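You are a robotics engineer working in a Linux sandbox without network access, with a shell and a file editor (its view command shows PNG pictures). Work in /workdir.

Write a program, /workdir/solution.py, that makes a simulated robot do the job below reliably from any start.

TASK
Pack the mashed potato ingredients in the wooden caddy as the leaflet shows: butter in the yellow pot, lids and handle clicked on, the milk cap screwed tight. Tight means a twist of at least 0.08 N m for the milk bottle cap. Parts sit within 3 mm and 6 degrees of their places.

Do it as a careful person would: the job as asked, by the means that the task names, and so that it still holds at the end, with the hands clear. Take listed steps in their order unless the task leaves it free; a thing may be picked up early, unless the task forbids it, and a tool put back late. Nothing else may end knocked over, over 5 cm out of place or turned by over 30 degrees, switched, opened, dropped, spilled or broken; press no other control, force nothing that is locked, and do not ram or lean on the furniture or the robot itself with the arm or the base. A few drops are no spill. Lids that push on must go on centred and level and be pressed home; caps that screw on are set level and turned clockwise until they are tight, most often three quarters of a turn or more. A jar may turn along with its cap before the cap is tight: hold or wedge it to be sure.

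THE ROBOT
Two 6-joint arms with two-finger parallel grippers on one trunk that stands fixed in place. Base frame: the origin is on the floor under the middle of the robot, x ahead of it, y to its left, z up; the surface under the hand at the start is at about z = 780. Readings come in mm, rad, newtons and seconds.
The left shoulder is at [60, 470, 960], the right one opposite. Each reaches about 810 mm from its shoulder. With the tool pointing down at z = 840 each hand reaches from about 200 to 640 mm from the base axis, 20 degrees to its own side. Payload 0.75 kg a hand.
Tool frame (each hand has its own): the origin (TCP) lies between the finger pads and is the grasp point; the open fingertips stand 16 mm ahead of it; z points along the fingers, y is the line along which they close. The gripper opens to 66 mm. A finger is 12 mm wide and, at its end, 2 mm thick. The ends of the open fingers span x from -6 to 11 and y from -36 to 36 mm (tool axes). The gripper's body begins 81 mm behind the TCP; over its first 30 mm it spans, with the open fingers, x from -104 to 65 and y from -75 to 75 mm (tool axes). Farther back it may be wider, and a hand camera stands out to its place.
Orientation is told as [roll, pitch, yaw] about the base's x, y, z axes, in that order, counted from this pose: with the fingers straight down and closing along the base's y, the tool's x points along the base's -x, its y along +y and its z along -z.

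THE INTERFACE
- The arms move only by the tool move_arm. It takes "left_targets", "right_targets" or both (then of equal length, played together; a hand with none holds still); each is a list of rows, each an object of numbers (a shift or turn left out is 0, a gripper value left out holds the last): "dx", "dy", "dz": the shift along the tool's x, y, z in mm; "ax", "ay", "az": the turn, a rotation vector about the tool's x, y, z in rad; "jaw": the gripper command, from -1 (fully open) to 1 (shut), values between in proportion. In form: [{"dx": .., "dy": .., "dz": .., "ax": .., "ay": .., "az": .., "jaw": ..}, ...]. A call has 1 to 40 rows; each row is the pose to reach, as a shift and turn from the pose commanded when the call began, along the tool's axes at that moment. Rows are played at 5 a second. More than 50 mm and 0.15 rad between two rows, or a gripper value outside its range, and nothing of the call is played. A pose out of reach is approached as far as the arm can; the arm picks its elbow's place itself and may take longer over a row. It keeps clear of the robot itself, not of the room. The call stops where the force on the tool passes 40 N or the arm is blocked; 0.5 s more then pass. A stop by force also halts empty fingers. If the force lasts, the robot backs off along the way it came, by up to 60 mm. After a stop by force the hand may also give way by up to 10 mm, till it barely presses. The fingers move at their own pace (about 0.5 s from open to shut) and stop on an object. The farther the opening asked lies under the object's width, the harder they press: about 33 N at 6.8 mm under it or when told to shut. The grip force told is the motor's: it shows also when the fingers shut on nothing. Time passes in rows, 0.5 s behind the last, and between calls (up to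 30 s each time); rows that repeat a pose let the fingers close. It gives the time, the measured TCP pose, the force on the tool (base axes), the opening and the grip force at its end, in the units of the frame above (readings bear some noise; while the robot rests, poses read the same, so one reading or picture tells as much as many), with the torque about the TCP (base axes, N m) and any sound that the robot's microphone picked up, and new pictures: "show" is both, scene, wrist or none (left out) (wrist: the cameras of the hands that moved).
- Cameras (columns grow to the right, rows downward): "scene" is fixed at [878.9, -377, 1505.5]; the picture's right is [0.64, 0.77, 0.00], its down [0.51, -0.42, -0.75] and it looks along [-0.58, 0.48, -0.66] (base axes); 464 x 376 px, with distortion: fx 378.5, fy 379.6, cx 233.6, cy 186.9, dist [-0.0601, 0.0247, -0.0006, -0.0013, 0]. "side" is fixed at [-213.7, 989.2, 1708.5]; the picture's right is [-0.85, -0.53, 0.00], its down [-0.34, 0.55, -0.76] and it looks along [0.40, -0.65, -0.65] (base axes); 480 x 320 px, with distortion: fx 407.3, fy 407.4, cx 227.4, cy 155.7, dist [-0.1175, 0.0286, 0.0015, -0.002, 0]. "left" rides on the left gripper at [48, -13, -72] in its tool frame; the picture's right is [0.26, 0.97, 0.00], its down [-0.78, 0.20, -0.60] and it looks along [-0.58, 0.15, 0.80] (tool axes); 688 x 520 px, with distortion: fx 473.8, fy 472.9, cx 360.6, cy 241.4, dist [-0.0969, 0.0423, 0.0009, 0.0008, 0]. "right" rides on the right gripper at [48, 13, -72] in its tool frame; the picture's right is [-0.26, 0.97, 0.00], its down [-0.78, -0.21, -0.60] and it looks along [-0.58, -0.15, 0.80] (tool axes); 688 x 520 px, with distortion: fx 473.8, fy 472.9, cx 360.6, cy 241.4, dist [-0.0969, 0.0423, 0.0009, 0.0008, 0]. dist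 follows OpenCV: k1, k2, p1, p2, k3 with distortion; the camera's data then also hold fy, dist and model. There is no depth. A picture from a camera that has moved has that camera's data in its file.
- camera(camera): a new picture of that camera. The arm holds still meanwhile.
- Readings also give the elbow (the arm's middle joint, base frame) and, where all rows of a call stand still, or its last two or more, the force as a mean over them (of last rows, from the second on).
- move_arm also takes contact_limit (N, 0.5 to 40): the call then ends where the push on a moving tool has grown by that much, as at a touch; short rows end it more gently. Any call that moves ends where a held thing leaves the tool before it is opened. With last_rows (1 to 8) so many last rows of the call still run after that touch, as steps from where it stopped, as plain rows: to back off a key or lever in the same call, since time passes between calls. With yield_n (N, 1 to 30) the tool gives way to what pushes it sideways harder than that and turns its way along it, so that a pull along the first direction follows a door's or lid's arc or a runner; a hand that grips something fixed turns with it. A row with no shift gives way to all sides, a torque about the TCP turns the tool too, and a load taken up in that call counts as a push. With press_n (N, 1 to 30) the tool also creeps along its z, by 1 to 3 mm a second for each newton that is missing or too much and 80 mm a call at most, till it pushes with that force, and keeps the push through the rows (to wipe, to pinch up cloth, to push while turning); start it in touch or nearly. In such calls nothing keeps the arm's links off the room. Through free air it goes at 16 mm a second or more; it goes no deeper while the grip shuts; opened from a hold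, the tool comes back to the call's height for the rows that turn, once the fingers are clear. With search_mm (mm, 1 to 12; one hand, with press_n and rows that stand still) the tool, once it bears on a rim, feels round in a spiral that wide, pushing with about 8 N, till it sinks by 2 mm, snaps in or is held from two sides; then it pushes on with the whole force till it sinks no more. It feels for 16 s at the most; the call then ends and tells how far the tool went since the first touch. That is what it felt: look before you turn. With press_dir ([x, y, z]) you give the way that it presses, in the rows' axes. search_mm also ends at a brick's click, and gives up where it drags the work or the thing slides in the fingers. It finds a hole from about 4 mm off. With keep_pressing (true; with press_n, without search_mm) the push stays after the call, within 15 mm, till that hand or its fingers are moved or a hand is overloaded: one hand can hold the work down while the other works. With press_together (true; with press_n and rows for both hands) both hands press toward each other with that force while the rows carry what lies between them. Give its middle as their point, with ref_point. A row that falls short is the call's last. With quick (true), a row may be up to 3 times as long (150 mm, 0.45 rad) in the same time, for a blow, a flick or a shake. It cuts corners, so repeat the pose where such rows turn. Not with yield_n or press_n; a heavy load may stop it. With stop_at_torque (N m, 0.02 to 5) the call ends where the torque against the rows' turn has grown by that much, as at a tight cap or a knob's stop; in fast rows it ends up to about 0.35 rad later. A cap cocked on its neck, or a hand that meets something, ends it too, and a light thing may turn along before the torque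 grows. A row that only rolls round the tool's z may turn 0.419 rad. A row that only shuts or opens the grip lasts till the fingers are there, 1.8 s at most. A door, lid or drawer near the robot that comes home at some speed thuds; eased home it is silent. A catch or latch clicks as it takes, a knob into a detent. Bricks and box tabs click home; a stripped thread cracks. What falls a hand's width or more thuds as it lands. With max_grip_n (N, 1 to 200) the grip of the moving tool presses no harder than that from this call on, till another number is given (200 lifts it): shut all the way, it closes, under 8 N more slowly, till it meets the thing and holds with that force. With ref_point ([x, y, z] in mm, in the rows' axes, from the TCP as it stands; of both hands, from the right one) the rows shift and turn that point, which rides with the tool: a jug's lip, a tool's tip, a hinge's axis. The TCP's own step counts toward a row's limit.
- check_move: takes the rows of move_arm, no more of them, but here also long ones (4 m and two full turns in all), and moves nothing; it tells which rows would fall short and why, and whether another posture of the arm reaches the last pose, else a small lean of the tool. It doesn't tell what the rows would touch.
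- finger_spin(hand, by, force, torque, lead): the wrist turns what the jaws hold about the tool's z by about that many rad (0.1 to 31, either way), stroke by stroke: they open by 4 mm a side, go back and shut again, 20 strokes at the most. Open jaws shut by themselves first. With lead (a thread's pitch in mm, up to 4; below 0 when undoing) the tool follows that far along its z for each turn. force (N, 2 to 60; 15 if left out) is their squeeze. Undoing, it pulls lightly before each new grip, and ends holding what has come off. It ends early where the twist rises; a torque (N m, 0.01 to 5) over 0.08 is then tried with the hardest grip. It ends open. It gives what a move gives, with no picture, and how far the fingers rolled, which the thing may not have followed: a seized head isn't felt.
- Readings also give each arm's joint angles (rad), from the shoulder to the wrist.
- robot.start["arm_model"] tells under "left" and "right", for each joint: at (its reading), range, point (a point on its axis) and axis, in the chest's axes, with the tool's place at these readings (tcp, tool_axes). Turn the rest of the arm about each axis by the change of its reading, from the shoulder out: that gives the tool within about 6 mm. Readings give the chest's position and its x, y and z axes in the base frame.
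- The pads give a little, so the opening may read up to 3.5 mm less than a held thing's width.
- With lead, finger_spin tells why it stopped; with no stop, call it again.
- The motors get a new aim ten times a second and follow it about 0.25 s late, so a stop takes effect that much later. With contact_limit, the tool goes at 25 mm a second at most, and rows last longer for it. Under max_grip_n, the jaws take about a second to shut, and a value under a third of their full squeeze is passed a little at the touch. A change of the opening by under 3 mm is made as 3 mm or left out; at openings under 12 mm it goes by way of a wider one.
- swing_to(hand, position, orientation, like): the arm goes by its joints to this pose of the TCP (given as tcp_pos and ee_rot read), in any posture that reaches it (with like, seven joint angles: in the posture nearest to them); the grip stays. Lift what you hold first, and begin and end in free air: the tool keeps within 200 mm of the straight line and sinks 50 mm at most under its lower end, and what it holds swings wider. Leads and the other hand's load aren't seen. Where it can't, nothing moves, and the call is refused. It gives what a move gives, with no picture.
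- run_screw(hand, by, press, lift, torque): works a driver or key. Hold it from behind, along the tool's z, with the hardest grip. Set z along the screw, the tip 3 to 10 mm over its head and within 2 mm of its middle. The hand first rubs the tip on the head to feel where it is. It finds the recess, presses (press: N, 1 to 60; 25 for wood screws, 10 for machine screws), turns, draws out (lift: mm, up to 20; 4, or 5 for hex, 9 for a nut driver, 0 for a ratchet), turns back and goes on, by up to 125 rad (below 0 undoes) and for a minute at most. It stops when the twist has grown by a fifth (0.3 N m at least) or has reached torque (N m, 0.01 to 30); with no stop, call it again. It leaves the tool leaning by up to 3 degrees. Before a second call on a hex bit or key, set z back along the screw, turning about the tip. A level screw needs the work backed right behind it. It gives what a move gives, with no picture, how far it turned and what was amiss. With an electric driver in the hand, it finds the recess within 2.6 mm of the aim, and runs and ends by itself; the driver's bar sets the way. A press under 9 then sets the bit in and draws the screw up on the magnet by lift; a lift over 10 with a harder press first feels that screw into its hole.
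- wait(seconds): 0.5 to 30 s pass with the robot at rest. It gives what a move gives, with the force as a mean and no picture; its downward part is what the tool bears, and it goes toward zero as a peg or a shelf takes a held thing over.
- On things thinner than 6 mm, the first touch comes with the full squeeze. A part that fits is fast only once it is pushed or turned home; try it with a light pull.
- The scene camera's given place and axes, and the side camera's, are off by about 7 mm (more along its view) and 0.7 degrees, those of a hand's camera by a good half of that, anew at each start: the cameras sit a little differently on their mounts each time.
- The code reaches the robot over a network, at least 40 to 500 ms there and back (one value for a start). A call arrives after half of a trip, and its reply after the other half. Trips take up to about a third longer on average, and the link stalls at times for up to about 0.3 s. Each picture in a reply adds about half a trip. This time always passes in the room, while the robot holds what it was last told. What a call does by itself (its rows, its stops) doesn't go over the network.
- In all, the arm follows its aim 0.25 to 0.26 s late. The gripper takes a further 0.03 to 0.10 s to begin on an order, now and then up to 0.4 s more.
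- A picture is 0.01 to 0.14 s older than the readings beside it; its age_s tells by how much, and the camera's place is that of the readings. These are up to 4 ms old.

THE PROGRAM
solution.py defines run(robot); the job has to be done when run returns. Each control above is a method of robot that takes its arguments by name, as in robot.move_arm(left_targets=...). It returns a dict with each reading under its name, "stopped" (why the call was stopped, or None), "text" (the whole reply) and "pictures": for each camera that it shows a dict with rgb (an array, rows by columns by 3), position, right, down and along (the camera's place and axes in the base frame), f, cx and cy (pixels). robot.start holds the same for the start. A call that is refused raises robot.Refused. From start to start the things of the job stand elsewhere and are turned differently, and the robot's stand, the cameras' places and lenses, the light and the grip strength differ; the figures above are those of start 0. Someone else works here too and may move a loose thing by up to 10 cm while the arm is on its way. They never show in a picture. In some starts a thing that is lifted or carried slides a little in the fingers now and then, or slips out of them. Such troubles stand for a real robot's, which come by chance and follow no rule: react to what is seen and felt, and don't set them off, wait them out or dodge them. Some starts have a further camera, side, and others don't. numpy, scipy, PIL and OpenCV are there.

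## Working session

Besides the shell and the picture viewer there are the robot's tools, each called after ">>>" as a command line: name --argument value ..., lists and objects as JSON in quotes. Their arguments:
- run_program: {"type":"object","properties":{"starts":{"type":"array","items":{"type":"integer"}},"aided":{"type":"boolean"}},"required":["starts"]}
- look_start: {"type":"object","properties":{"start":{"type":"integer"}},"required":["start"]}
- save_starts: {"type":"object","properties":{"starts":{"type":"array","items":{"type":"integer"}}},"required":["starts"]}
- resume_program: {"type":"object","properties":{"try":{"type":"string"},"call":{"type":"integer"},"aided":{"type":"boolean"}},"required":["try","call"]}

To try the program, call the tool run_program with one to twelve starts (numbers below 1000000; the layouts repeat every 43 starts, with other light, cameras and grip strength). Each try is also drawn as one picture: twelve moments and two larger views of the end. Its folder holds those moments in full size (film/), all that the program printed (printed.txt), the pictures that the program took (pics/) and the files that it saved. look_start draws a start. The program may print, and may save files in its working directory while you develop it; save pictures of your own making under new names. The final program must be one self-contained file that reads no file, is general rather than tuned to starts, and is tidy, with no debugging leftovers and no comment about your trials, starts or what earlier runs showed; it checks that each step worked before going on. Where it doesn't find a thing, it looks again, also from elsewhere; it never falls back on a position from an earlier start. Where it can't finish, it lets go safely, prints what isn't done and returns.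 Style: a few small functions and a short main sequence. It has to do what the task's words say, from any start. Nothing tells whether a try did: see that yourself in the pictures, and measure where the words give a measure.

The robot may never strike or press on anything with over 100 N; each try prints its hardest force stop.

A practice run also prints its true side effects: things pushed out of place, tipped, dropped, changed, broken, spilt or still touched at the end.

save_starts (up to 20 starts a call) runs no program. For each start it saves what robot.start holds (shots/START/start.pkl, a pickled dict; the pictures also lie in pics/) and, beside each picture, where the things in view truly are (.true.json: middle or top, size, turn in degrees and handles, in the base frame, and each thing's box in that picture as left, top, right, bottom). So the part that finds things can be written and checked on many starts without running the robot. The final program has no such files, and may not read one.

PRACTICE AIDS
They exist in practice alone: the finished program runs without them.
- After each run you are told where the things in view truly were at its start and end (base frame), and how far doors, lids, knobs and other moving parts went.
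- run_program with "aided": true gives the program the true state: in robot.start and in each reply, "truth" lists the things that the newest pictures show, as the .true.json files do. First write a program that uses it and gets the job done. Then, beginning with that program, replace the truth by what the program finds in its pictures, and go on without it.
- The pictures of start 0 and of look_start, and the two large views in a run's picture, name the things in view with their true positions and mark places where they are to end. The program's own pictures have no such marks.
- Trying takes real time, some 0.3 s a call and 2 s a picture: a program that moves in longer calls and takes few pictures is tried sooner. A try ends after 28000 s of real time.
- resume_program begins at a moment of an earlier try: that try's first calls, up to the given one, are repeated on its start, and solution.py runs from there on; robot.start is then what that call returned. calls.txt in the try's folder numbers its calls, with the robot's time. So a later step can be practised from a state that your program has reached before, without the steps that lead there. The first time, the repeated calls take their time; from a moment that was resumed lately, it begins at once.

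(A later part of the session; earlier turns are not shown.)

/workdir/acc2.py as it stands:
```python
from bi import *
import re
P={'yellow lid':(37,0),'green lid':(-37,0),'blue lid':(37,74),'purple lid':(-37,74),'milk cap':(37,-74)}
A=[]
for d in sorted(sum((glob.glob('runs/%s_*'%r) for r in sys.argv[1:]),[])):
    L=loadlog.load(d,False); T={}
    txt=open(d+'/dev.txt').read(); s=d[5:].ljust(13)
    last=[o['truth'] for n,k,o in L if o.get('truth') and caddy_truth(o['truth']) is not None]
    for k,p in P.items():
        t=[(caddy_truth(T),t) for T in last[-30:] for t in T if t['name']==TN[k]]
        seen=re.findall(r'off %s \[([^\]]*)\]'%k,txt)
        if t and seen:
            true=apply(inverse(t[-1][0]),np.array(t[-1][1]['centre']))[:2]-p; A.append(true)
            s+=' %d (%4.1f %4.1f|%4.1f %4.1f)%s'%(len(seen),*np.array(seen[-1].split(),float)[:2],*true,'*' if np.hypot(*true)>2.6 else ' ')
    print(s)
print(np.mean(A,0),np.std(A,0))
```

>>> run_program --starts '[51,61,44,47,49,54,58,60,62,64,65,66]' --aided true

```text
start 51: the program ran to its end; ended at 2056 s after 789 calls; force stops 0; side effects: none; picture: runs/045_start51/film.png
truly, at the start (base frame, mm): long divider middle [610.0, -230.0, 811.0], turned -90.0 degrees; short divider middle [565.0, -230.0, 811.0], turned -90.0 degrees; short divider middle [520.0, -230.0, 811.0], turned -90.0 degrees; garlic pot middle [374.0, 408.0, 820.0], turned -100.0 degrees; celery leaves pot middle [403.0, 340.0, 820.0], turned -90.0 degrees; cream cheese pot middle [403.0, 255.0, 820.0], turned -90.0 degrees; butter pot middle [495.0, 444.0, 820.0], turned -7.0 degrees; butter cube middle [493.0, 340.0, 804.0], turned -78.0 degrees; small milk bottle middle [413.0, -145.0,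 837.0], turned -90.0 degrees; salt shaker middle [559.0, -115.0, 823.0], turned -175.0 degrees; pepper shaker middle [492.0, -419.0, 811.0], turned -144.0 degrees; purple pot lid middle [583.0, 340.0, 798.0], turned -90.0 degrees; green pot lid middle [493.0, 255.0, 798.0], turned -90.0 degrees; blue pot lid middle [583.0, 425.0, 798.0], turned -90.0 degrees; yellow pot lid middle [583.0, 255.0, 798.0], turned -90.0 degrees; milk bottle cap middle [417.0, -422.0, 787.0], turned 137.0 degrees
truly, at the end (base frame, mm): long divider middle [463.0, 53.0, 817.0], turned -88.0 degrees; short divider middle [465.0, 16.0, 817.0], turned -178.0 degrees; short divider middle [462.0, 90.0, 817.0], turned 2.0 degrees; garlic pot middle [424.0, 126.0, 826.0], turned -128.0 degrees; celery leaves pot middle [426.0, 52.0, 826.0], turned -104.0 degrees; cream cheese pot middle [497.0, 129.0, 826.0], turned -102.0 degrees; butter pot middle [500.0, 55.0, 826.0], turned -42.0 degrees; butter cube middle [503.0, 54.0, 826.0], turned -144.0 degrees; small milk bottle middle [502.0, -21.0, 843.0], turned 151.0 degrees; salt shaker middle [429.0, -5.0, 829.0], turned -135.0 degrees; pepper shaker middle [430.0, -39.0, 829.0], turned -78.0 degrees; purple pot lid middle [424.0, 126.0, 853.0], turned -114.0 degrees; green pot lid middle [426.0, 52.0, 853.0], turned -137.0 degrees; blue pot lid middle [497.0, 129.0, 853.0], turned -130.0 degrees; yellow pot lid middle [500.0, 55.0, 853.0], turned -102.0 degrees; milk bottle cap middle [502.0, -21.0, 885.0], turned 162.0 degrees
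The caddy is packed.
wall 3855 waited 3257 cpu 202 MB 308 calls 789

start 61: the program ran to its end; ended at 1866 s after 758 calls; force stops 0; side effects: none; picture: runs/045_start61/film.png
truly, at the start (base frame, mm): long divider middle [610.0, -230.0, 811.0], turned -90.0 degrees; short divider middle [565.0, -230.0, 811.0], turned -90.0 degrees; short divider middle [520.0, -230.0, 811.0], turned -90.0 degrees; garlic pot middle [387.0, 466.0, 820.0], turned 35.0 degrees; celery leaves pot middle [403.0, 340.0, 820.0], turned -90.0 degrees; cream cheese pot middle [403.0, 255.0, 820.0], turned -90.0 degrees; butter pot middle [479.0, 463.0, 820.0], turned -124.0 degrees; butter cube middle [493.0, 340.0, 804.0], turned -78.0 degrees; small milk bottle middle [413.0, -145.0, 837.0], turned -90.0 degrees; salt shaker middle [357.0, -9.0, 823.0], turned -103.0 degrees; pepper shaker middle [368.0, -421.0, 794.0], turned -179.0 degrees; purple pot lid middle [583.0, 340.0, 798.0], turned -90.0 degrees; green pot lid middle [493.0, 255.0, 798.0], turned -90.0 degrees; blue pot lid middle [572.0, 453.0, 798.0], turned 160.0 degrees; yellow pot lid middle [583.0, 255.0, 798.0], turned -90.0 degrees; milk bottle cap middle [398.0, -215.0, 799.0], turned -90.0 degrees
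truly, at the end (base frame, mm): long divider middle [465.0, 51.0, 817.0], turned -90.0 degrees; short divider middle [465.0, 14.0, 817.0], turned -180.0 degrees; short divider middle [465.0, 88.0, 817.0], turned 0.0 degrees; garlic pot middle [428.0, 125.0, 826.0], turned -4.0 degrees; celery leaves pot middle [427.0, 51.0, 826.0], turned -108.0 degrees; cream cheese pot middle [501.0, 124.0, 826.0], turned -113.0 degrees; butter pot middle [501.0, 52.0, 826.0], turned -147.0 degrees; butter cube middle [501.0, 52.0, 826.0], turned -135.0 degrees; small milk bottle middle [502.0, -23.0, 843.0], turned 140.0 degrees; salt shaker middle [428.0, -7.0, 829.0], turned -85.0 degrees; pepper shaker middle [428.0, -40.0, 829.0], turned -27.0 degrees; purple pot lid middle [428.0, 125.0, 853.0], turned -117.0 degrees; green pot lid middle [427.0, 51.0, 853.0], turned -124.0 degrees; blue pot lid middle [501.0, 124.0, 853.0], turned 127.0 degrees; yellow pot lid middle [501.0, 52.0, 853.0], turned -102.0 degrees; milk bottle cap middle [502.0, -23.0, 885.0], turned -11.0 degrees
The caddy is packed.
wall 3380 waited 2764 cpu 194 MB 309 calls 758

start 44: the program ran to its end; ended at 1988 s after 771 calls; force stops 0; side effects: none; picture: runs/045_start44/film.png
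truly, at the start (base frame, mm): long divider middle [510.0, -330.0, 811.0], turned -90.0 degrees; short divider middle [465.0, -330.0, 811.0], turned -90.0 degrees; short divider middle [420.0, -330.0, 811.0], turned -90.0 degrees; garlic pot middle [316.0, 316.0, 820.0], turned -124.0 degrees; celery leaves pot middle [303.0, 240.0, 820.0], turned -90.0 degrees; cream cheese pot middle [303.0, 155.0, 820.0], turned -90.0 degrees; butter pot middle [407.0, 363.0, 820.0], turned 64.0 degrees; butter cube middle [393.0, 240.0, 804.0], turned -78.0 degrees; small milk bottle middle [313.0, -245.0, 837.0], turned -90.0 degrees; salt shaker middle [309.0, -527.0, 794.0], turned 180.0 degrees; pepper shaker middle [415.0, -506.0, 811.0], turned -58.0 degrees; purple pot lid middle [483.0, 240.0, 798.0], turned -90.0 degrees; green pot lid middle [393.0, 155.0, 798.0], turned -90.0 degrees; blue pot lid middle [483.0, 325.0, 798.0], turned -90.0 degrees; yellow pot lid middle [483.0, 155.0, 798.0], turned -90.0 degrees; milk bottle cap middle [298.0, -315.0, 799.0], turned -90.0 degrees
truly, at the end (base frame, mm): long divider middle [362.0, -46.0, 817.0], turned -90.0 degrees; short divider middle [363.0, -83.0, 817.0], turned -180.0 degrees; short divider middle [363.0, -9.0, 817.0], turned -180.0 degrees; garlic pot middle [326.0, 28.0, 826.0], turned -142.0 degrees; celery leaves pot middle [326.0, -46.0, 826.0], turned -98.0 degrees; cream cheese pot middle [400.0, 28.0, 826.0], turned -87.0 degrees; butter pot middle [400.0, -47.0, 826.0], turned 55.0 degrees; small milk bottle middle [400.0, -120.0, 843.0], turned -104.0 degrees; salt shaker middle [326.0, -104.0, 829.0], turned -78.0 degrees; pepper shaker middle [326.0, -138.0, 829.0], turned 25.0 degrees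; purple pot lid middle [326.0, 28.0, 853.0], turned -114.0 degrees; green pot lid middle [326.0, -46.0, 853.0], turned -60.0 degrees; blue pot lid middle [400.0, 28.0, 853.0], turned -112.0 degrees; yellow pot lid middle [400.0, -47.0, 853.0], turned 159.0 degrees; milk bottle cap middle [400.0, -120.0, 885.0], turned 74.0 degrees; shaker top middle [326.0, -138.0, 861.0], turned 98.0 degrees
The caddy is packed.
wall 3568 waited 2931 cpu 215 MB 307 calls 771

start 47: the program ran to its end; ended at 2029 s after 710 calls; force stops 0; side effects: none; picture: runs/045_start47/film.png
truly, at the start (base frame, mm): long divider middle [560.0, -330.0, 811.0], turned -90.0 degrees; short divider middle [515.0, -330.0, 811.0], turned -90.0 degrees; short divider middle [470.0, -330.0, 811.0], turned -90.0 degrees; garlic pot middle [328.0, 330.0, 820.0], turned -135.0 degrees; celery leaves pot middle [353.0, 240.0, 820.0], turned -90.0 degrees; cream cheese pot middle [353.0, 155.0, 820.0], turned -90.0 degrees; butter pot middle [444.0, 390.0, 814.0], turned -27.0 degrees; butter cube middle [443.0, 240.0, 804.0], turned -78.0 degrees; small milk bottle middle [363.0, -245.0, 837.0], turned -90.0 degrees; salt shaker middle [408.0, -370.0, 823.0], turned -90.0 degrees; pepper shaker middle [408.0, -432.0, 823.0], turned -90.0 degrees; purple pot lid middle [533.0, 240.0, 798.0], turned -90.0 degrees; green pot lid middle [443.0, 155.0, 798.0], turned -90.0 degrees; blue pot lid middle [444.0, 298.0, 798.0], turned -177.0 degrees; yellow pot lid middle [533.0, 155.0, 798.0], turned -90.0 degrees; milk bottle cap middle [345.0, -529.0, 787.0], turned -155.0 degrees
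truly, at the end (base frame, mm): long divider middle [411.0, -46.0, 817.0], turned -88.0 degrees; short divider middle [413.0, -83.0, 817.0], turned -178.0 degrees; short divider middle [410.0, -9.0, 817.0], turned -178.0 degrees; garlic pot middle [371.0, 26.0, 826.0], turned -147.0 degrees; celery leaves pot middle [374.0, -48.0, 826.0], turned -130.0 degrees; cream cheese pot middle [445.0, 29.0, 826.0], turned -91.0 degrees; butter pot middle [448.0, -45.0, 826.0], turned -161.0 degrees; butter cube middle [445.0, -42.0, 826.0], turned -60.0 degrees; small milk bottle middle [451.0, -119.0, 843.0], turned -93.0 degrees; salt shaker middle [377.0, -104.0, 829.0], turned -11.0 degrees; pepper shaker middle [378.0, -140.0, 829.0], turned -9.0 degrees; purple pot lid middle [371.0, 26.0, 853.0], turned -129.0 degrees; green pot lid middle [374.0, -48.0, 853.0], turned -95.0 degrees; blue pot lid middle [445.0, 29.0, 853.0], turned 163.0 degrees; yellow pot lid middle [448.0, -45.0, 853.0], turned -121.0 degrees; milk bottle cap middle [451.0, -119.0, 885.0], turned 47.0 degrees
The caddy is packed.
wall 3558 waited 2956 cpu 180 MB 310 calls 710

start 49: the program ran to its end; ended at 1812 s after 716 calls; force stops 0; side effects: none; picture: runs/045_start49/film.png
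truly, at the start (base frame, mm): long divider middle [560.0, -330.0, 811.0], turned -90.0 degrees; short divider middle [515.0, -330.0, 811.0], turned -90.0 degrees; short divider middle [470.0, -330.0, 811.0], turned -90.0 degrees; garlic pot middle [344.0, 320.0, 820.0], turned -33.0 degrees; celery leaves pot middle [353.0, 240.0, 820.0], turned -90.0 degrees; cream cheese pot middle [353.0, 155.0, 820.0], turned -90.0 degrees; butter pot middle [455.0, 351.0, 820.0], turned 156.0 degrees; butter cube middle [443.0, 240.0, 804.0], turned -78.0 degrees; small milk bottle middle [363.0, -245.0, 837.0], turned -90.0 degrees; salt shaker middle [408.0, -370.0, 823.0], turned -90.0 degrees; pepper shaker middle [408.0, -432.0, 823.0], turned -90.0 degrees; purple pot lid middle [533.0, 240.0, 798.0], turned -90.0 degrees; green pot lid middle [443.0, 155.0, 798.0], turned -90.0 degrees; blue pot lid middle [533.0, 325.0, 798.0], turned -90.0 degrees; yellow pot lid middle [533.0, 155.0, 798.0], turned -90.0 degrees; milk bottle cap middle [348.0, -315.0, 799.0], turned -90.0 degrees
truly, at the end (base frame, mm): long divider middle [413.0, -47.0, 817.0], turned -89.0 degrees; short divider middle [414.0, -84.0, 817.0], turned -179.0 degrees; short divider middle [413.0, -11.0, 817.0], turned -179.0 degrees; garlic pot middle [375.0, 25.0, 826.0], turned -51.0 degrees; celery leaves pot middle [375.0, -49.0, 826.0], turned -144.0 degrees; cream cheese pot middle [449.0, 27.0, 826.0], turned -81.0 degrees; butter pot middle [451.0, -47.0, 826.0], turned 67.0 degrees; butter cube middle [450.0, -47.0, 826.0], turned -61.0 degrees; small milk bottle middle [451.0, -121.0, 843.0], turned -88.0 degrees; salt shaker middle [378.0, -105.0, 829.0], turned -18.0 degrees;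 pepper shaker middle [378.0, -140.0, 829.0], turned -24.0 degrees; purple pot lid middle [375.0, 25.0, 853.0], turned -127.0 degrees; green pot lid middle [375.0, -49.0, 853.0], turned -98.0 degrees; blue pot lid middle [449.0, 27.0, 853.0], turned -118.0 degrees; yellow pot lid middle [451.0, -47.0, 853.0], turned -49.0 degrees; milk bottle cap middle [451.0, -121.0, 885.0], turned 81.0 degrees
The caddy is packed.
wall 3156 waited 2549 cpu 190 MB 304 calls 716

start 54: the program ran to its end; ended at 2302 s after 805 calls; force stops 0; side effects: none; picture: runs/045_start54/film.png
truly, at the start (base frame, mm): long divider middle [510.0, -280.0, 811.0], turned -90.0 degrees; short divider middle [465.0, -280.0, 811.0], turned -90.0 degrees; short divider middle [420.0, -280.0, 811.0], turned -90.0 degrees; garlic pot middle [303.0, 375.0, 820.0], turned -90.0 degrees; celery leaves pot middle [303.0, 290.0, 820.0], turned -90.0 degrees; cream cheese pot middle [303.0, 205.0, 820.0], turned -90.0 degrees; butter pot middle [393.0, 375.0, 820.0], turned -90.0 degrees; butter cube middle [393.0, 290.0, 804.0], turned -78.0 degrees; small milk bottle middle [313.0, -195.0, 837.0], turned -90.0 degrees; salt shaker middle [416.0, -167.0, 823.0], turned 128.0 degrees; pepper shaker middle [430.0, -469.0, 794.0], turned -179.0 degrees; purple pot lid middle [483.0, 290.0, 798.0], turned -90.0 degrees; green pot lid middle [393.0, 205.0, 798.0], turned -90.0 degrees; blue pot lid middle [483.0, 375.0, 798.0], turned -90.0 degrees; yellow pot lid middle [483.0, 205.0, 798.0], turned -90.0 degrees; milk bottle cap middle [298.0, -265.0, 799.0], turned -90.0 degrees
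truly, at the end (base frame, mm): long divider middle [366.0, 0.0, 817.0], turned -89.0 degrees; short divider middle [367.0, -37.0, 817.0], turned -179.0 degrees; short divider middle [366.0, 36.0, 817.0], turned -180.0 degrees; garlic pot middle [328.0, 73.0, 826.0], turned -111.0 degrees; celery leaves pot middle [329.0, -1.0, 826.0], turned -102.0 degrees; cream cheese pot middle [402.0, 75.0, 826.0], turned -104.0 degrees; butter pot middle [403.0, -1.0, 826.0], turned -149.0 degrees; butter cube middle [402.0, 1.0, 826.0], turned -60.0 degrees; small milk bottle middle [405.0, -74.0, 843.0], turned -91.0 degrees; salt shaker middle [331.0, -58.0, 829.0], turned 174.0 degrees; pepper shaker middle [330.0, -93.0, 829.0], turned 110.0 degrees; purple pot lid middle [328.0, 73.0, 853.0], turned -126.0 degrees; green pot lid middle [329.0, -1.0, 853.0], turned -87.0 degrees; blue pot lid middle [402.0, 75.0, 853.0], turned -116.0 degrees; yellow pot lid middle [403.0, -1.0, 853.0], turned -49.0 degrees; milk bottle cap middle [405.0, -74.0, 885.0], turned 103.0 degrees
The caddy is packed.
wall 3796 waited 3197 cpu 192 MB 307 calls 805

start 58: the program ran to its end; ended at 1816 s after 682 calls; force stops 0; side effects: none; picture: runs/045_start58/film.png
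truly, at the start (base frame, mm): long divider middle [460.0, -330.0, 811.0], turned -90.0 degrees; short divider middle [415.0, -330.0, 811.0], turned -90.0 degrees; short divider middle [370.0, -330.0, 811.0], turned -90.0 degrees; garlic pot middle [274.0, 362.0, 820.0], turned 167.0 degrees; celery leaves pot middle [253.0, 240.0, 820.0], turned -90.0 degrees; cream cheese pot middle [253.0, 155.0, 820.0], turned -90.0 degrees; butter pot middle [343.0, 325.0, 820.0], turned -90.0 degrees; butter cube middle [343.0, 240.0, 804.0], turned -78.0 degrees; small milk bottle middle [263.0, -245.0, 837.0], turned -90.0 degrees; salt shaker middle [276.0, -522.0, 794.0], turned -177.0 degrees; pepper shaker middle [318.0, -515.0, 811.0], turned 160.0 degrees; purple pot lid middle [433.0, 240.0, 798.0], turned -90.0 degrees; green pot lid middle [343.0, 155.0, 798.0], turned -90.0 degrees; blue pot lid middle [423.0, 378.0, 796.0], turned 47.0 degrees; yellow pot lid middle [433.0, 155.0, 798.0], turned -90.0 degrees; milk bottle cap middle [248.0, -315.0, 799.0], turned -90.0 degrees
truly, at the end (base frame, mm): long divider middle [312.0, -52.0, 817.0], turned -88.0 degrees; short divider middle [314.0, -89.0, 817.0], turned -178.0 degrees; short divider middle [312.0, -16.0, 817.0], turned -178.0 degrees; garlic pot middle [274.0, 20.0, 826.0], turned 157.0 degrees; celery leaves pot middle [276.0, -54.0, 826.0], turned -88.0 degrees; cream cheese pot middle [346.0, 23.0, 826.0], turned -83.0 degrees; butter pot middle [349.0, -50.0, 826.0], turned -71.0 degrees; butter cube middle [348.0, -48.0, 826.0], turned -56.0 degrees; small milk bottle middle [353.0, -126.0, 843.0], turned -28.0 degrees; salt shaker middle [279.0, -110.0, 829.0], turned 96.0 degrees; pepper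 shaker middle [279.0, -145.0, 829.0], turned -109.0 degrees; purple pot lid middle [274.0, 20.0, 853.0], turned -112.0 degrees; green pot lid middle [276.0, -54.0, 853.0], turned -80.0 degrees; blue pot lid middle [346.0, 23.0, 853.0], turned -24.0 degrees; yellow pot lid middle [349.0, -50.0, 853.0], turned -101.0 degrees; milk bottle cap middle [353.0, -126.0, 885.0], turned 159.0 degrees
The caddy is packed.
wall 3071 waited 2603 cpu 149 MB 297 calls 682

start 60: the program ran to its end; ended at 2640 s after 999 calls; force stops 0; side effects: none; picture: runs/045_start60/film.png
truly, at the start (base frame, mm): long divider middle [610.0, -280.0, 811.0], turned -90.0 degrees; short divider middle [565.0, -280.0, 811.0], turned -90.0 degrees; short divider middle [520.0, -280.0, 811.0], turned -90.0 degrees; garlic pot middle [383.0, 402.0, 820.0], turned 155.0 degrees; celery leaves pot middle [403.0, 290.0, 820.0], turned -90.0 degrees; cream cheese pot middle [403.0, 205.0, 820.0], turned -90.0 degrees; butter pot middle [485.0, 389.0, 820.0], turned -128.0 degrees; butter cube middle [493.0, 290.0, 804.0], turned -78.0 degrees; small milk bottle middle [413.0, -195.0, 837.0], turned -90.0 degrees; salt shaker middle [480.0, -174.0, 823.0], turned -88.0 degrees; pepper shaker middle [458.0, -382.0, 823.0], turned -90.0 degrees; purple pot lid middle [583.0, 290.0, 798.0], turned -90.0 degrees; green pot lid middle [493.0, 205.0, 798.0], turned -90.0 degrees; blue pot lid middle [586.0, 391.0, 798.0], turned -30.0 degrees; yellow pot lid middle [583.0, 205.0, 798.0], turned -90.0 degrees; milk bottle cap middle [398.0, -265.0, 799.0], turned -90.0 degrees
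truly, at the end (base frame, mm): long divider middle [463.0, 5.0, 817.0], turned -89.0 degrees; short divider middle [464.0, -32.0, 817.0], turned -178.0 degrees; short divider middle [462.0, 42.0, 817.0], turned -178.0 degrees; garlic pot middle [424.0, 76.0, 826.0], turned 136.0 degrees; celery leaves pot middle [425.0, 4.0, 826.0], turned -94.0 degrees; cream cheese pot middle [498.0, 80.0, 826.0], turned -97.0 degrees; butter pot middle [500.0, 5.0, 826.0], turned -112.0 degrees; butter cube middle [496.0, 8.0, 826.0], turned -43.0 degrees; small milk bottle middle [501.0, -68.0, 843.0], turned 72.0 degrees; salt shaker middle [428.0, -53.0, 829.0], turned -45.0 degrees; pepper shaker middle [429.0, -88.0, 829.0], turned -24.0 degrees; purple pot lid middle [424.0, 76.0, 853.0], turned -121.0 degrees; green pot lid middle [425.0, 4.0, 853.0], turned -102.0 degrees; blue pot lid middle [498.0, 80.0, 853.0], turned -9.0 degrees; yellow pot lid middle [500.0, 5.0, 853.0], turned -124.0 degrees; milk bottle cap middle [501.0, -68.0, 885.0], turned -147.0 degrees
The caddy is packed.
wall 4234 waited 3587 cpu 239 MB 304 calls 999

start 62: the program ran to its end; ended at 1829 s after 683 calls; force stops 0; side effects: none; picture: runs/045_start62/film.png
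truly, at the start (base frame, mm): long divider middle [560.0, -330.0, 811.0], turned -90.0 degrees; short divider middle [515.0, -330.0, 811.0], turned -90.0 degrees; short divider middle [470.0, -330.0, 811.0], turned -90.0 degrees; garlic pot middle [332.0, 340.0, 820.0], turned 142.0 degrees; celery leaves pot middle [353.0, 240.0, 820.0], turned -90.0 degrees; cream cheese pot middle [353.0, 155.0, 820.0], turned -90.0 degrees; butter pot middle [429.0, 334.0, 820.0], turned 25.0 degrees; butter cube middle [443.0, 240.0, 804.0], turned -78.0 degrees; small milk bottle middle [363.0, -245.0, 837.0], turned -90.0 degrees; salt shaker middle [408.0, -370.0, 823.0], turned -90.0 degrees; pepper shaker middle [492.0, -492.0, 811.0], turned 165.0 degrees; purple pot lid middle [533.0, 240.0, 798.0], turned -90.0 degrees; green pot lid middle [443.0, 155.0, 798.0], turned -90.0 degrees; blue pot lid middle [533.0, 325.0, 798.0], turned -90.0 degrees; yellow pot lid middle [533.0, 155.0, 798.0], turned -90.0 degrees; milk bottle cap middle [348.0, -315.0, 799.0], turned -90.0 degrees
truly, at the end (base frame, mm): long divider middle [412.0, -46.0, 817.0], turned -89.0 degrees; short divider middle [414.0, -84.0, 817.0], turned -179.0 degrees; short divider middle [412.0, -10.0, 817.0], turned -179.0 degrees; garlic pot middle [375.0, 26.0, 826.0], turned 119.0 degrees; celery leaves pot middle [376.0, -48.0, 826.0], turned -129.0 degrees; cream cheese pot middle [448.0, 29.0, 826.0], turned -85.0 degrees; butter pot middle [449.0, -46.0, 826.0], turned -56.0 degrees; butter cube middle [447.0, -42.0, 826.0], turned -148.0 degrees; small milk bottle middle [450.0, -120.0, 843.0], turned -92.0 degrees; salt shaker middle [376.0, -104.0, 829.0], turned -14.0 degrees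; pepper shaker middle [378.0, -138.0, 829.0], turned -111.0 degrees; purple pot lid middle [375.0, 26.0, 853.0], turned -119.0 degrees; green pot lid middle [376.0, -48.0, 853.0], turned -98.0 degrees; blue pot lid middle [448.0, 29.0, 853.0], turned -122.0 degrees; yellow pot lid middle [449.0, -46.0, 853.0], turned -83.0 degrees; milk bottle cap middle [450.0, -120.0, 885.0], turned 79.0 degrees
The caddy is packed.
wall 3264 waited 2691 cpu 174 MB 302 calls 683

start 64: the program ran to its end; ended at 1858 s after 727 calls; force stops 0; side effects: none; picture: runs/045_start64/film.png
truly, at the start (base frame, mm): long divider middle [460.0, -180.0, 811.0], turned -90.0 degrees; short divider middle [415.0, -180.0, 811.0], turned -90.0 degrees; short divider middle [370.0, -180.0, 811.0], turned -90.0 degrees; garlic pot middle [245.0, 575.0, 805.0], turned -179.0 degrees; celery leaves pot middle [253.0, 390.0, 820.0], turned -90.0 degrees; cream cheese pot middle [253.0, 305.0, 820.0], turned -90.0 degrees; butter pot middle [335.0, 514.0, 820.0], turned -19.0 degrees; butter cube middle [343.0, 390.0, 804.0], turned -78.0 degrees; small milk bottle middle [263.0, -95.0, 837.0], turned -90.0 degrees; salt shaker middle [308.0, -220.0, 823.0], turned -90.0 degrees; pepper shaker middle [328.0, -356.0, 811.0], turned -133.0 degrees; purple pot lid middle [433.0, 390.0, 798.0], turned -90.0 degrees; green pot lid middle [343.0, 305.0, 798.0], turned -90.0 degrees; blue pot lid middle [426.0, 506.0, 798.0], turned -152.0 degrees; yellow pot lid middle [433.0, 305.0, 798.0], turned -90.0 degrees; milk bottle cap middle [248.0, -165.0, 799.0], turned -90.0 degrees
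truly, at the end (base frame, mm): long divider middle [312.0, 105.0, 817.0], turned -89.0 degrees; short divider middle [313.0, 68.0, 817.0], turned -179.0 degrees; short divider middle [312.0, 141.0, 817.0], turned 1.0 degrees; garlic pot middle [275.0, 178.0, 826.0], turned 79.0 degrees; celery leaves pot middle [275.0, 103.0, 826.0], turned -119.0 degrees; cream cheese pot middle [349.0, 178.0, 826.0], turned -115.0 degrees; butter pot middle [349.0, 104.0, 826.0], turned -85.0 degrees; butter cube middle [349.0, 106.0, 826.0], turned -179.0 degrees; small milk bottle middle [350.0, 30.0, 843.0], turned -14.0 degrees; salt shaker middle [277.0, 47.0, 829.0], turned -57.0 degrees; pepper shaker middle [277.0, 12.0, 829.0], turned -84.0 degrees; purple pot lid middle [275.0, 178.0, 853.0], turned -130.0 degrees; green pot lid middle [275.0, 103.0, 853.0], turned -146.0 degrees; blue pot lid middle [349.0, 178.0, 853.0], turned 157.0 degrees; yellow pot lid middle [349.0, 104.0, 853.0], turned -103.0 degrees; milk bottle cap middle [350.0, 30.0, 885.0], turned 146.0 degrees
The caddy is packed.
wall 3262 waited 2675 cpu 186 MB 308 calls 727

start 65: the program ran to its end; ended at 2042 s after 737 calls; force stops 0; side effects: none; picture: runs/045_start65/film.png
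truly, at the start (base frame, mm): long divider middle [610.0, -230.0, 811.0], turned -90.0 degrees; short divider middle [565.0, -230.0, 811.0], turned -90.0 degrees; short divider middle [520.0, -230.0, 811.0], turned -90.0 degrees; garlic pot middle [376.0, 437.0, 820.0], turned 1.0 degrees; celery leaves pot middle [403.0, 340.0, 820.0], turned -90.0 degrees; cream cheese pot middle [403.0, 255.0, 820.0], turned -90.0 degrees; butter pot middle [517.0, 459.0, 820.0], turned 89.0 degrees; butter cube middle [493.0, 340.0, 804.0], turned -78.0 degrees; small milk bottle middle [434.0, -415.0, 825.0], turned -13.0 degrees; salt shaker middle [577.0, -117.0, 823.0], turned -66.0 degrees; pepper shaker middle [458.0, -332.0, 823.0], turned -90.0 degrees; purple pot lid middle [583.0, 340.0, 798.0], turned -90.0 degrees; green pot lid middle [493.0, 255.0, 798.0], turned -90.0 degrees; blue pot lid middle [583.0, 425.0, 798.0], turned -90.0 degrees; yellow pot lid middle [583.0, 255.0, 798.0], turned -90.0 degrees; milk bottle cap middle [398.0, -215.0, 799.0], turned -90.0 degrees
truly, at the end (base frame, mm): long divider middle [465.0, 52.0, 817.0], turned -89.0 degrees; short divider middle [466.0, 15.0, 817.0], turned -179.0 degrees; short divider middle [464.0, 89.0, 817.0], turned 1.0 degrees; garlic pot middle [426.0, 125.0, 826.0], turned -31.0 degrees; celery leaves pot middle [427.0, 52.0, 826.0], turned -118.0 degrees; cream cheese pot middle [501.0, 127.0, 826.0], turned -114.0 degrees; butter pot middle [502.0, 52.0, 826.0], turned 52.0 degrees; butter cube middle [502.0, 53.0, 826.0], turned -133.0 degrees; small milk bottle middle [504.0, -20.0, 843.0], turned -150.0 degrees; salt shaker middle [430.0, -5.0, 829.0], turned -31.0 degrees; pepper shaker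 middle [431.0, -40.0, 829.0], turned -31.0 degrees; purple pot lid middle [426.0, 125.0, 853.0], turned -119.0 degrees; green pot lid middle [427.0, 52.0, 853.0], turned -124.0 degrees; blue pot lid middle [501.0, 127.0, 853.0], turned -137.0 degrees; yellow pot lid middle [502.0, 52.0, 853.0], turned -95.0 degrees; milk bottle cap middle [504.0, -20.0, 885.0], turned -80.0 degrees
The caddy is packed.
wall 3563 waited 2924 cpu 201 MB 305 calls 737

start 66: the program ran to its end; ended at 2218 s after 823 calls; force stops 0; side effects: none; picture: runs/045_start66/film.png
truly, at the start (base frame, mm): long divider middle [510.0, -180.0, 811.0], turned -90.0 degrees; short divider middle [465.0, -180.0, 811.0], turned -90.0 degrees; short divider middle [420.0, -180.0, 811.0], turned -90.0 degrees; garlic pot middle [271.0, 468.0, 820.0], turned 117.0 degrees; celery leaves pot middle [303.0, 390.0, 820.0], turned -90.0 degrees; cream cheese pot middle [386.0, 519.0, 820.0], turned 5.0 degrees; butter pot middle [415.0, 450.0, 820.0], turned -2.0 degrees; butter cube middle [393.0, 390.0, 804.0], turned -78.0 degrees; small milk bottle middle [313.0, -95.0, 837.0], turned -90.0 degrees; salt shaker middle [358.0, -220.0, 823.0], turned -90.0 degrees; pepper shaker middle [334.0, -355.0, 811.0], turned 95.0 degrees; purple pot lid middle [483.0, 390.0, 798.0], turned -90.0 degrees; green pot lid middle [393.0, 305.0, 798.0], turned -90.0 degrees; blue pot lid middle [483.0, 475.0, 798.0], turned -90.0 degrees; yellow pot lid middle [483.0, 305.0, 798.0], turned -90.0 degrees; milk bottle cap middle [298.0, -165.0, 799.0], turned -90.0 degrees
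truly, at the end (base frame, mm): long divider middle [365.0, 103.0, 817.0], turned -88.0 degrees; short divider middle [366.0, 66.0, 817.0], turned -178.0 degrees; short divider middle [364.0, 140.0, 817.0], turned 2.0 degrees; garlic pot middle [325.0, 176.0, 826.0], turned 74.0 degrees; celery leaves pot middle [328.0, 101.0, 826.0], turned -120.0 degrees; cream cheese pot middle [399.0, 178.0, 826.0], turned -46.0 degrees; butter pot middle [401.0, 104.0, 826.0], turned -55.0 degrees; butter cube middle [400.0, 107.0, 826.0], turned -148.0 degrees; small milk bottle middle [404.0, 31.0, 843.0], turned 143.0 degrees; salt shaker middle [330.0, 45.0, 829.0], turned -56.0 degrees; pepper shaker middle [331.0, 10.0, 829.0], turned 146.0 degrees; purple pot lid middle [325.0, 176.0, 853.0], turned -125.0 degrees; green pot lid middle [328.0, 101.0, 853.0], turned -136.0 degrees; blue pot lid middle [399.0, 178.0, 853.0], turned -133.0 degrees; yellow pot lid middle [401.0, 104.0, 853.0], turned -111.0 degrees; milk bottle cap middle [404.0, 31.0, 885.0], turned 2.0 degrees
The caddy is packed.
wall 3796 waited 3241 cpu 213 MB 307 calls 823
```

```bash
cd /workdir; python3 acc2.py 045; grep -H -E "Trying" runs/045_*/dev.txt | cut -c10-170
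```

```text
045_start44   3 ( 0.2 -1.5| 0.3 -1.0)  4 (-0.2  0.8| 0.3  0.0)  3 ( 0.0  1.1| 0.3  0.0)  3 (-0.3  0.5| 0.3  0.0)  3 ( 0.2  0.5| 0.3  0.0) 
045_start47   3 ( 0.0 -1.1|-0.3 -0.3)  3 (-0.4  0.3|-0.4 -0.7)  4 (-0.9  0.0|-0.7 -0.2)  3 (-0.7  0.3|-0.8 -0.6)  3 ( 0.5 -0.2| 0.1 -0.3) 
045_start49   3 ( 0.1 -0.2| 0.7 -0.3)  3 (-1.4 -0.4|-1.4 -1.0)  4 ( 0.5 -1.2|-0.0 -0.3)  3 (-0.5 -1.0|-0.1 -1.0)  4 (-0.5 -0.2|-0.6 -0.3) 
045_start51   3 (-0.8  1.3|-0.3  0.7)  3 (-0.4 -0.0|-0.3  0.3)  3 (-1.5  0.6|-0.7  0.8)  3 (-0.6  0.4| 0.2  0.3)  3 ( 0.0 -1.3|-0.9 -1.3) 
045_start54   3 (-0.1 -0.3|-0.3 -1.1)  3 (-1.2 -0.0|-0.3 -0.2)  3 (-1.0  1.1|-0.5  0.9)  3 (-0.6  0.7|-0.5 -0.2)  3 ( 1.2  0.1| 0.8 -0.1) 
045_start58   3 ( 0.2  0.6|-0.6  1.1)  3 (-0.2  0.5| 0.3 -0.4)  3 (-1.6  0.2|-1.1  0.1)  3 ( 0.9  0.1| 0.9 -0.4)  3 ( 0.7 -0.7| 0.7 -1.0) 
045_start60   4 (-1.2 -0.1|-0.0 -1.1)  3 (-1.3  0.8|-1.0  0.1)  4 (-0.9  0.7| 0.2 -0.0)  4 (-0.8 -0.9| 0.1 -1.9)  5 (-0.2 -0.1|-1.1 -0.1) 
045_start61   3 (-1.0  0.0|-1.0  1.0)  3 (-1.6  0.9|-1.0  0.0)  3 (-1.2 -0.5|-1.0 -1.0)  3 (-0.4  0.8| 0.0  0.0)  4 ( 0.2  0.1| 0.0  0.0) 
045_start62   3 (-0.9 -0.0|-0.7  0.0)  3 (-0.0  0.3| 0.3 -0.7)  3 (-1.1  0.6|-0.4  1.0)  3 ( 0.4 -0.5| 0.6 -0.7)  3 (-0.3 -0.2|-1.0  0.0) 
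045_start64   3 (-1.0 -1.0|-0.4 -1.3)  3 (-1.2 -0.7|-0.4 -1.0)  3 (-0.1 -1.0| 0.9 -1.3)  3 (-0.8  0.7| 1.0 -0.0)  3 (-0.0 -0.5|-0.6 -1.3) 
045_start65   3 (-1.0 -0.3|-0.0 -0.6)  3 (-1.1  1.0|-1.0  0.7)  3 ( 0.1  0.6| 0.3  0.4)  3 (-1.3  0.0|-0.7 -0.3)  4 ( 0.5  1.3| 0.7  1.3) 
045_start66   4 (-1.5 -0.5|-1.0 -0.3)  3 (-0.1 -0.8|-0.0 -0.7)  3 (-0.7  0.2|-0.4 -0.2)  3 (-1.5  0.3|-0.4  0.4)  4 ( 0.8  1.2|-0.5  0.7) 
[-0.22 -0.23] [0.59 0.68]
start44/dev.txt:Trying again: the green lid is not where it was, or out of reach
start54/dev.txt:Trying again: the left hand was stopped: stopped in row 9 (left hand): the held thing left the tool; the commanded pose is now the measured one
start54/dev.txt:Trying again: the yellow lid is not where it was, or out of reach
start54/dev.txt:Trying again: the cap does not get tight
start60/dev.txt:Trying again: the right hand was stopped: stopped in row 1 (right hand): the held thing left the tool; the commanded pose is now the measured one
start60/dev.txt:Trying again: the milk cap is not to be seen
start60/dev.txt:Trying again: the milk cap is not to be seen
start60/dev.txt:Trying again: the milk cap is not to be seen
start60/dev.txt:Trying again: the salt top is not where it was, or out of reach
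start64/dev.txt:Trying again: the milk bottle is not where it was, or out of reach
```

View /workdir/runs/045_start60/film.png

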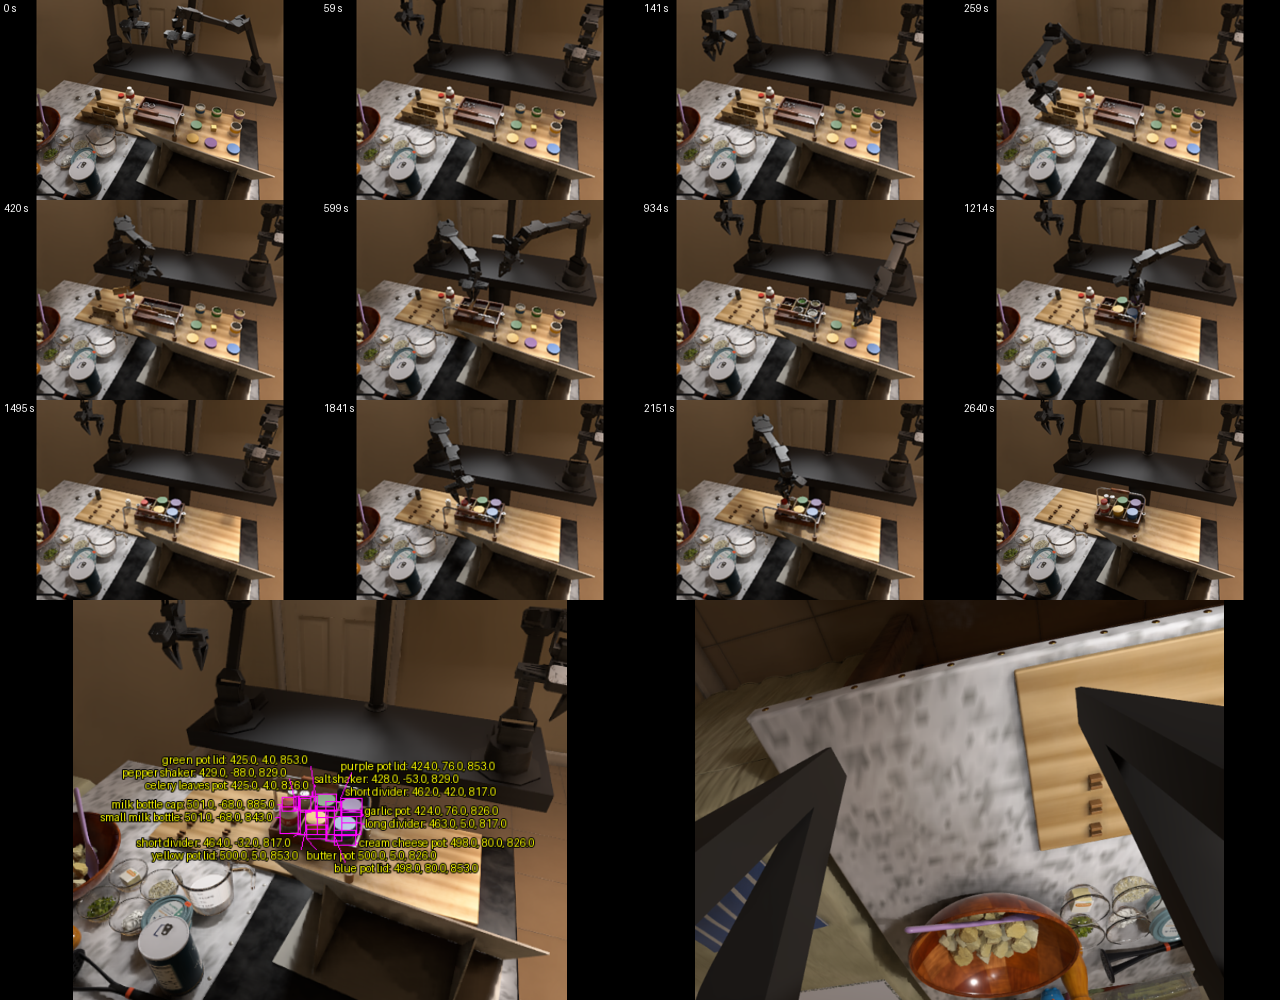

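```bash
cd /workdir && grep -n "" runs/045_start60/dev.txt | sed -n '/^[0-9]*:milk cap right/,/^[0-9]*:salt right/p' | cut -c1-140 | head -70; grep -n -B3 -A8 "salt top is not" runs/045_start60/dev.txt | cut -c1-140;  grep -n -B4 -A12 "left the tool" runs/045_start54/dev.txt | cut -c1-140; grep -E "stroke|tight" runs/045_start54/dev.txt | cut -c1-60 | tr '\n' ';' | sed 's/    stroke//g; s/turns//g; s/twist//g'
```

```text
274:milk cap right True cost 0.21 tilt 15 t1313 call 473
275:    spot milk cap q0.94 n58 [-0.0 -0.2 1.0 0.0 0.0 0.0]
276:    grip [-0.2 -0.0 -1.1 -0.0 -0.1 0.2] F [0.5 0.0 -0.1] gap 33.5 
277:    track caddy q0.74 n263 [0.3 0.2 -0.2 0.0 -0.3 0.0]
278:    held milk cap q0.94 n46 [0.3 0.6 -2.7 -0.7 0.7 0.0]
279:    spot milk bottle q0.67 n53 [-0.6 -0.1 -0.1 0.0 -0.1 -0.0]
280:    at 14 [0.5 0.1 15.2 -0.1 0.0 -0.0] F [2.8 2.2 0.4] gap 33.5 
281:    at -1 [1.2 0.1 2.2 0.2 -0.4 0.0] F [-2.8 -1.5 -1.9] gap 33.5 
282:    at 1 [4.4 -3.1 3.4 -0.1 -0.3 -0.0] F [-0.1 -0.5 2.0] gap 33.5 
283:Trying again: the right hand was stopped: stopped in row 1 (right hand): the held thing left the tool; the commanded pose is now the mea
284:    track caddy q0.73 n588 [0.0 0.5 -0.8 0.2 0.2 0.0]
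285:    seek milk cap 0.49 [73.7 16.9 0.4 0.1]
286:    seek milk cap 0.31 [91.3 9.8 -0.7 0.1]
287:    seek milk cap 0.22 [36.9 -75.0 87.1 0.4]
288:Trying again: the milk cap is not to be seen
289:    track caddy q0.72 n597 [0.0 -0.3 0.4 -0.0 0.0 -0.0]
290:    seek milk cap 0.48 [73.6 15.8 -0.0 0.1]
291:    seek milk cap 0.39 [65.6 19.1 -0.5 0.3]
292:    seek milk cap 0.26 [32.4 -73.1 87.7 0.4]
293:Trying again: the milk cap is not to be seen
294:    track caddy q0.73 n589 [0.2 -0.3 -0.0 0.0 0.0 -0.0]
295:    seek milk cap 0.47 [73.7 16.5 0.1 0.2]
296:    seek milk cap 0.26 [61.2 60.6 6.2 0.3]
297:    seek milk cap 0.23 [35.4 -73.6 87.4 0.2]
298:Trying again: the milk cap is not to be seen
299:    track caddy q0.73 n590 [-0.1 0.2 -0.0 -0.0 -0.0 0.1]
300:    seek milk cap 0.47 [73.9 18.0 -0.9 0.2]
301:    seek milk cap 0.74 [44.8 -61.2 89.2 0.4]
302:milk cap right True cost 0.24 tilt 20 t1826 call 670
303:    spot milk cap q0.94 n49 [0.3 -0.2 0.4 0.1 -0.0 0.0]
304:    grip [-1.4 -0.9 -1.0 0.0 -0.3 -0.4] F [3.6 2.3 -0.2] gap 33.5 
305:    at 1 [2.1 0.1 3.0 0.1 -0.5 -0.0] F [3.6 3.1 1.5] gap 33.5 
306:    stroke 25 turns 0.40 twist 0.01 33.5 
307:    stroke 25 turns 0.80 twist 0.04 33.1 
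308:    stroke 25 turns 1.19 twist 0.12 33.9 
309:    stroke 25 turns 1.59 twist 0.11 33.5 
310:    stroke 25 turns 1.99 twist 0.25 33.9 
311:    stroke 25 turns 2.39 twist 0.19 33.5 
312:    stroke 25 turns 2.79 twist 0.27 33.5 
313:    at 2 [-0.4 -0.1 0.9 -0.1 0.2 0.0] F [2.7 1.9 0.9] gap 33.5 
314:    track caddy q0.92 n33 [-1.4 0.8 1.0 -0.1 -0.2 -0.7]
315:    track caddy q0.92 n33 [-1.4 0.8 1.0 -0.1 -0.2 -0.7]
316:    track caddy q0.76 n363 [-1.7 0.6 0.7 -0.1 -0.1 -1.0]
317:    spot milk cap q0.82 n58 [3.6 -1.0 -0.1 0.0 -0.0 -0.0]
318:    off milk cap [3.3 -1.1 -0.1]
319:    TRUE milk cap [41.7 -74.7 86.0 101.0] tilt 0
320:    track caddy q0.67 n197 [0.3 0.1 -0.0 -0.1 -0.2 0.0]
321:    spot milk cap q0.92 n57 [-0.1 -0.3 -0.1 -0.0 0.1 -0.0]
322:    grip [1.6 -0.3 -0.1 0.1 0.4 -0.0] F [1.7 1.9 -0.5] gap 33.5 
323:    at 2 [-0.4 -0.4 -0.2 -0.1 0.2 0.0] F [-1.0 -0.6 -0.3] gap 33.5 
324:    track caddy q0.65 n176 [-0.1 -0.4 -0.3 -0.2 0.3 0.1]
325:    spot milk cap q0.93 n56 [-2.9 -1.0 -0.1 -0.0 -0.0 0.0]
326:    off milk cap [-3.3 -1.4 -0.1]
327:    TRUE milk cap [34.7 -74.6 86.0 101.0] tilt 0
328:    track caddy q0.72 n165 [-0.4 0.3 0.8 0.4 -0.2 0.0]
329:    spot milk cap q0.91 n56 [0.2 0.4 -0.1 -0.0 0.1 -0.0]
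330:    grip [-0.2 -0.2 -0.8 -0.1 -0.1 -0.1] F [3.6 3.5 0.0] gap 33.5 
331:    at 2 [0.3 -0.0 0.3 0.0 -0.1 0.0] F [0.9 0.5 -0.3] gap 33.5 
332:    track caddy q0.68 n166 [0.8 0.3 -1.0 -0.4 -0.1 -0.2]
333:    spot milk cap q0.90 n56 [-0.6 -0.6 -0.1 -0.0 -0.0 -0.0]
334:    off milk cap [-0.3 -0.6 -0.1]
335:    TRUE milk cap [37.7 -73.7 86.0 101.0] tilt 0
336:salt right True cost 0.03 tilt 5 t2043 call 755
366-salt top right True cost 0.12 tilt 0 t2179 call 811
367-    spot salt top q0.00 n77 [0.0 -0.1 0.0 0.0 -0.0 0.0]
368-    spot salt top q0.00 n76 [0.1 0.2 -0.0 -0.0 0.0 -0.0]
369:Trying again: the salt top is not where it was, or out of reach
370-    track caddy q0.71 n549 [-0.1 0.2 -0.5 -0.2 0.3 0.0]
371-    seek salt top 0.66 [10.4 -574.7 -10.8 0.1]
372-salt top right True cost 0.12 tilt 0 t2220 call 827
373-    spot salt top q0.71 n77 [0.5 -0.4 0.8 -0.0 -0.0 -0.0]
374-    grip [0.5 0.0 -0.3 -0.1 0.2 0.3] F [0.4 0.0 -0.1] gap 27.7 
375-    track caddy q0.64 n297 [-0.1 -0.3 -0.1 0.0 -0.2 -0.1]
376-    held salt top q0.90 n66 [-0.1 0.1 0.1 0.5 -0.1 0.0]
377-    spot salt q0.74 n51 [-0.1 -0.1 0.1 -0.1 0.0 0.0]
114-   ends [ 0.5  0.2 -0.5] [ 0.5 -0.2 -0. ]
115-yellow pot left True cost 0.11 tilt 10 t732 call 208
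116-    spot yellow pot q0.90 n185 [1.7 0.4 -0.3 0.1 -0.2 -0.0]
117-    grip [-1.2 -0.7 -0.2 0.1 -0.2 -0.3] F [2.7 -0.5 2.8] gap 49.1 
118:Trying again: the left hand was stopped: stopped in row 9 (left hand): the held thing left the tool; the commanded pose is now the measu
119-    track caddy q0.76 n816 [-1.3 -2.4 1.5 -0.3 0.3 -0.1]
120-    seek yellow pot 0.70 [25.4 372.7 -1.1 0.4]
121-yellow pot left True cost 0.10 tilt 10 t784 call 227
122-    spot yellow pot q0.90 n180 [1.4 0.6 0.5 0.3 -0.2 0.0]
123-    grip [-1.4 -0.2 -0.5 0.1 -0.1 -0.2] F [-0.1 -0.1 0.0] gap 48.9 
124-    track caddy q0.87 n150 [0.4 0.4 0.3 -0.0 -0.2 0.0]
125-    held yellow pot q0.78 n156 [-0.3 0.1 -0.2 -0.2 -0.0 -0.0]
126-    at 46 [0.4 0.2 46.0 0.3 0.3 -0.0] F [-3.3 5.0 -2.5] gap 48.9 
127-    at 2 [-0.6 -0.1 0.8 -0.1 0.0 -0.0] F [2.2 -4.4 4.5] gap 48.9 
128-    track caddy q0.77 n201 [0.7 -0.9 -0.8 -0.2 -0.3 -0.3]
129-    spot yellow pot q0.73 n155 [-0.2 0.6 0.8 0.1 0.0 0.1]
130-    off yellow pot [-0.8 0.5 0.8]
 26  0.41  0.02 33.5 ; 26  0.83  0.01 33.5 ; 26  1.24  0.04 33.8 ; 26  1.66  0.11 34.1 ; 26  2.07  0.08 33.5 ; 26  2.48  0.08 33.3 ; 26  2.90  0.17 33.8 ; 26  3.31  0.14 33.8 ; 26  3.72  0.12 33.3 ; 26  4.14  0.09 33.8 ; 26  4.55  0.07 33.5 ;Trying again: the cap does not get tight; 26  0.41  0.30 34.1 ; 26  0.83  0.26 33.8 ; 26  1.24  0.19 33.3 ; 26  1.66  0.27 33.8 ; 26  2.07  0.24 33.8 ;
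```

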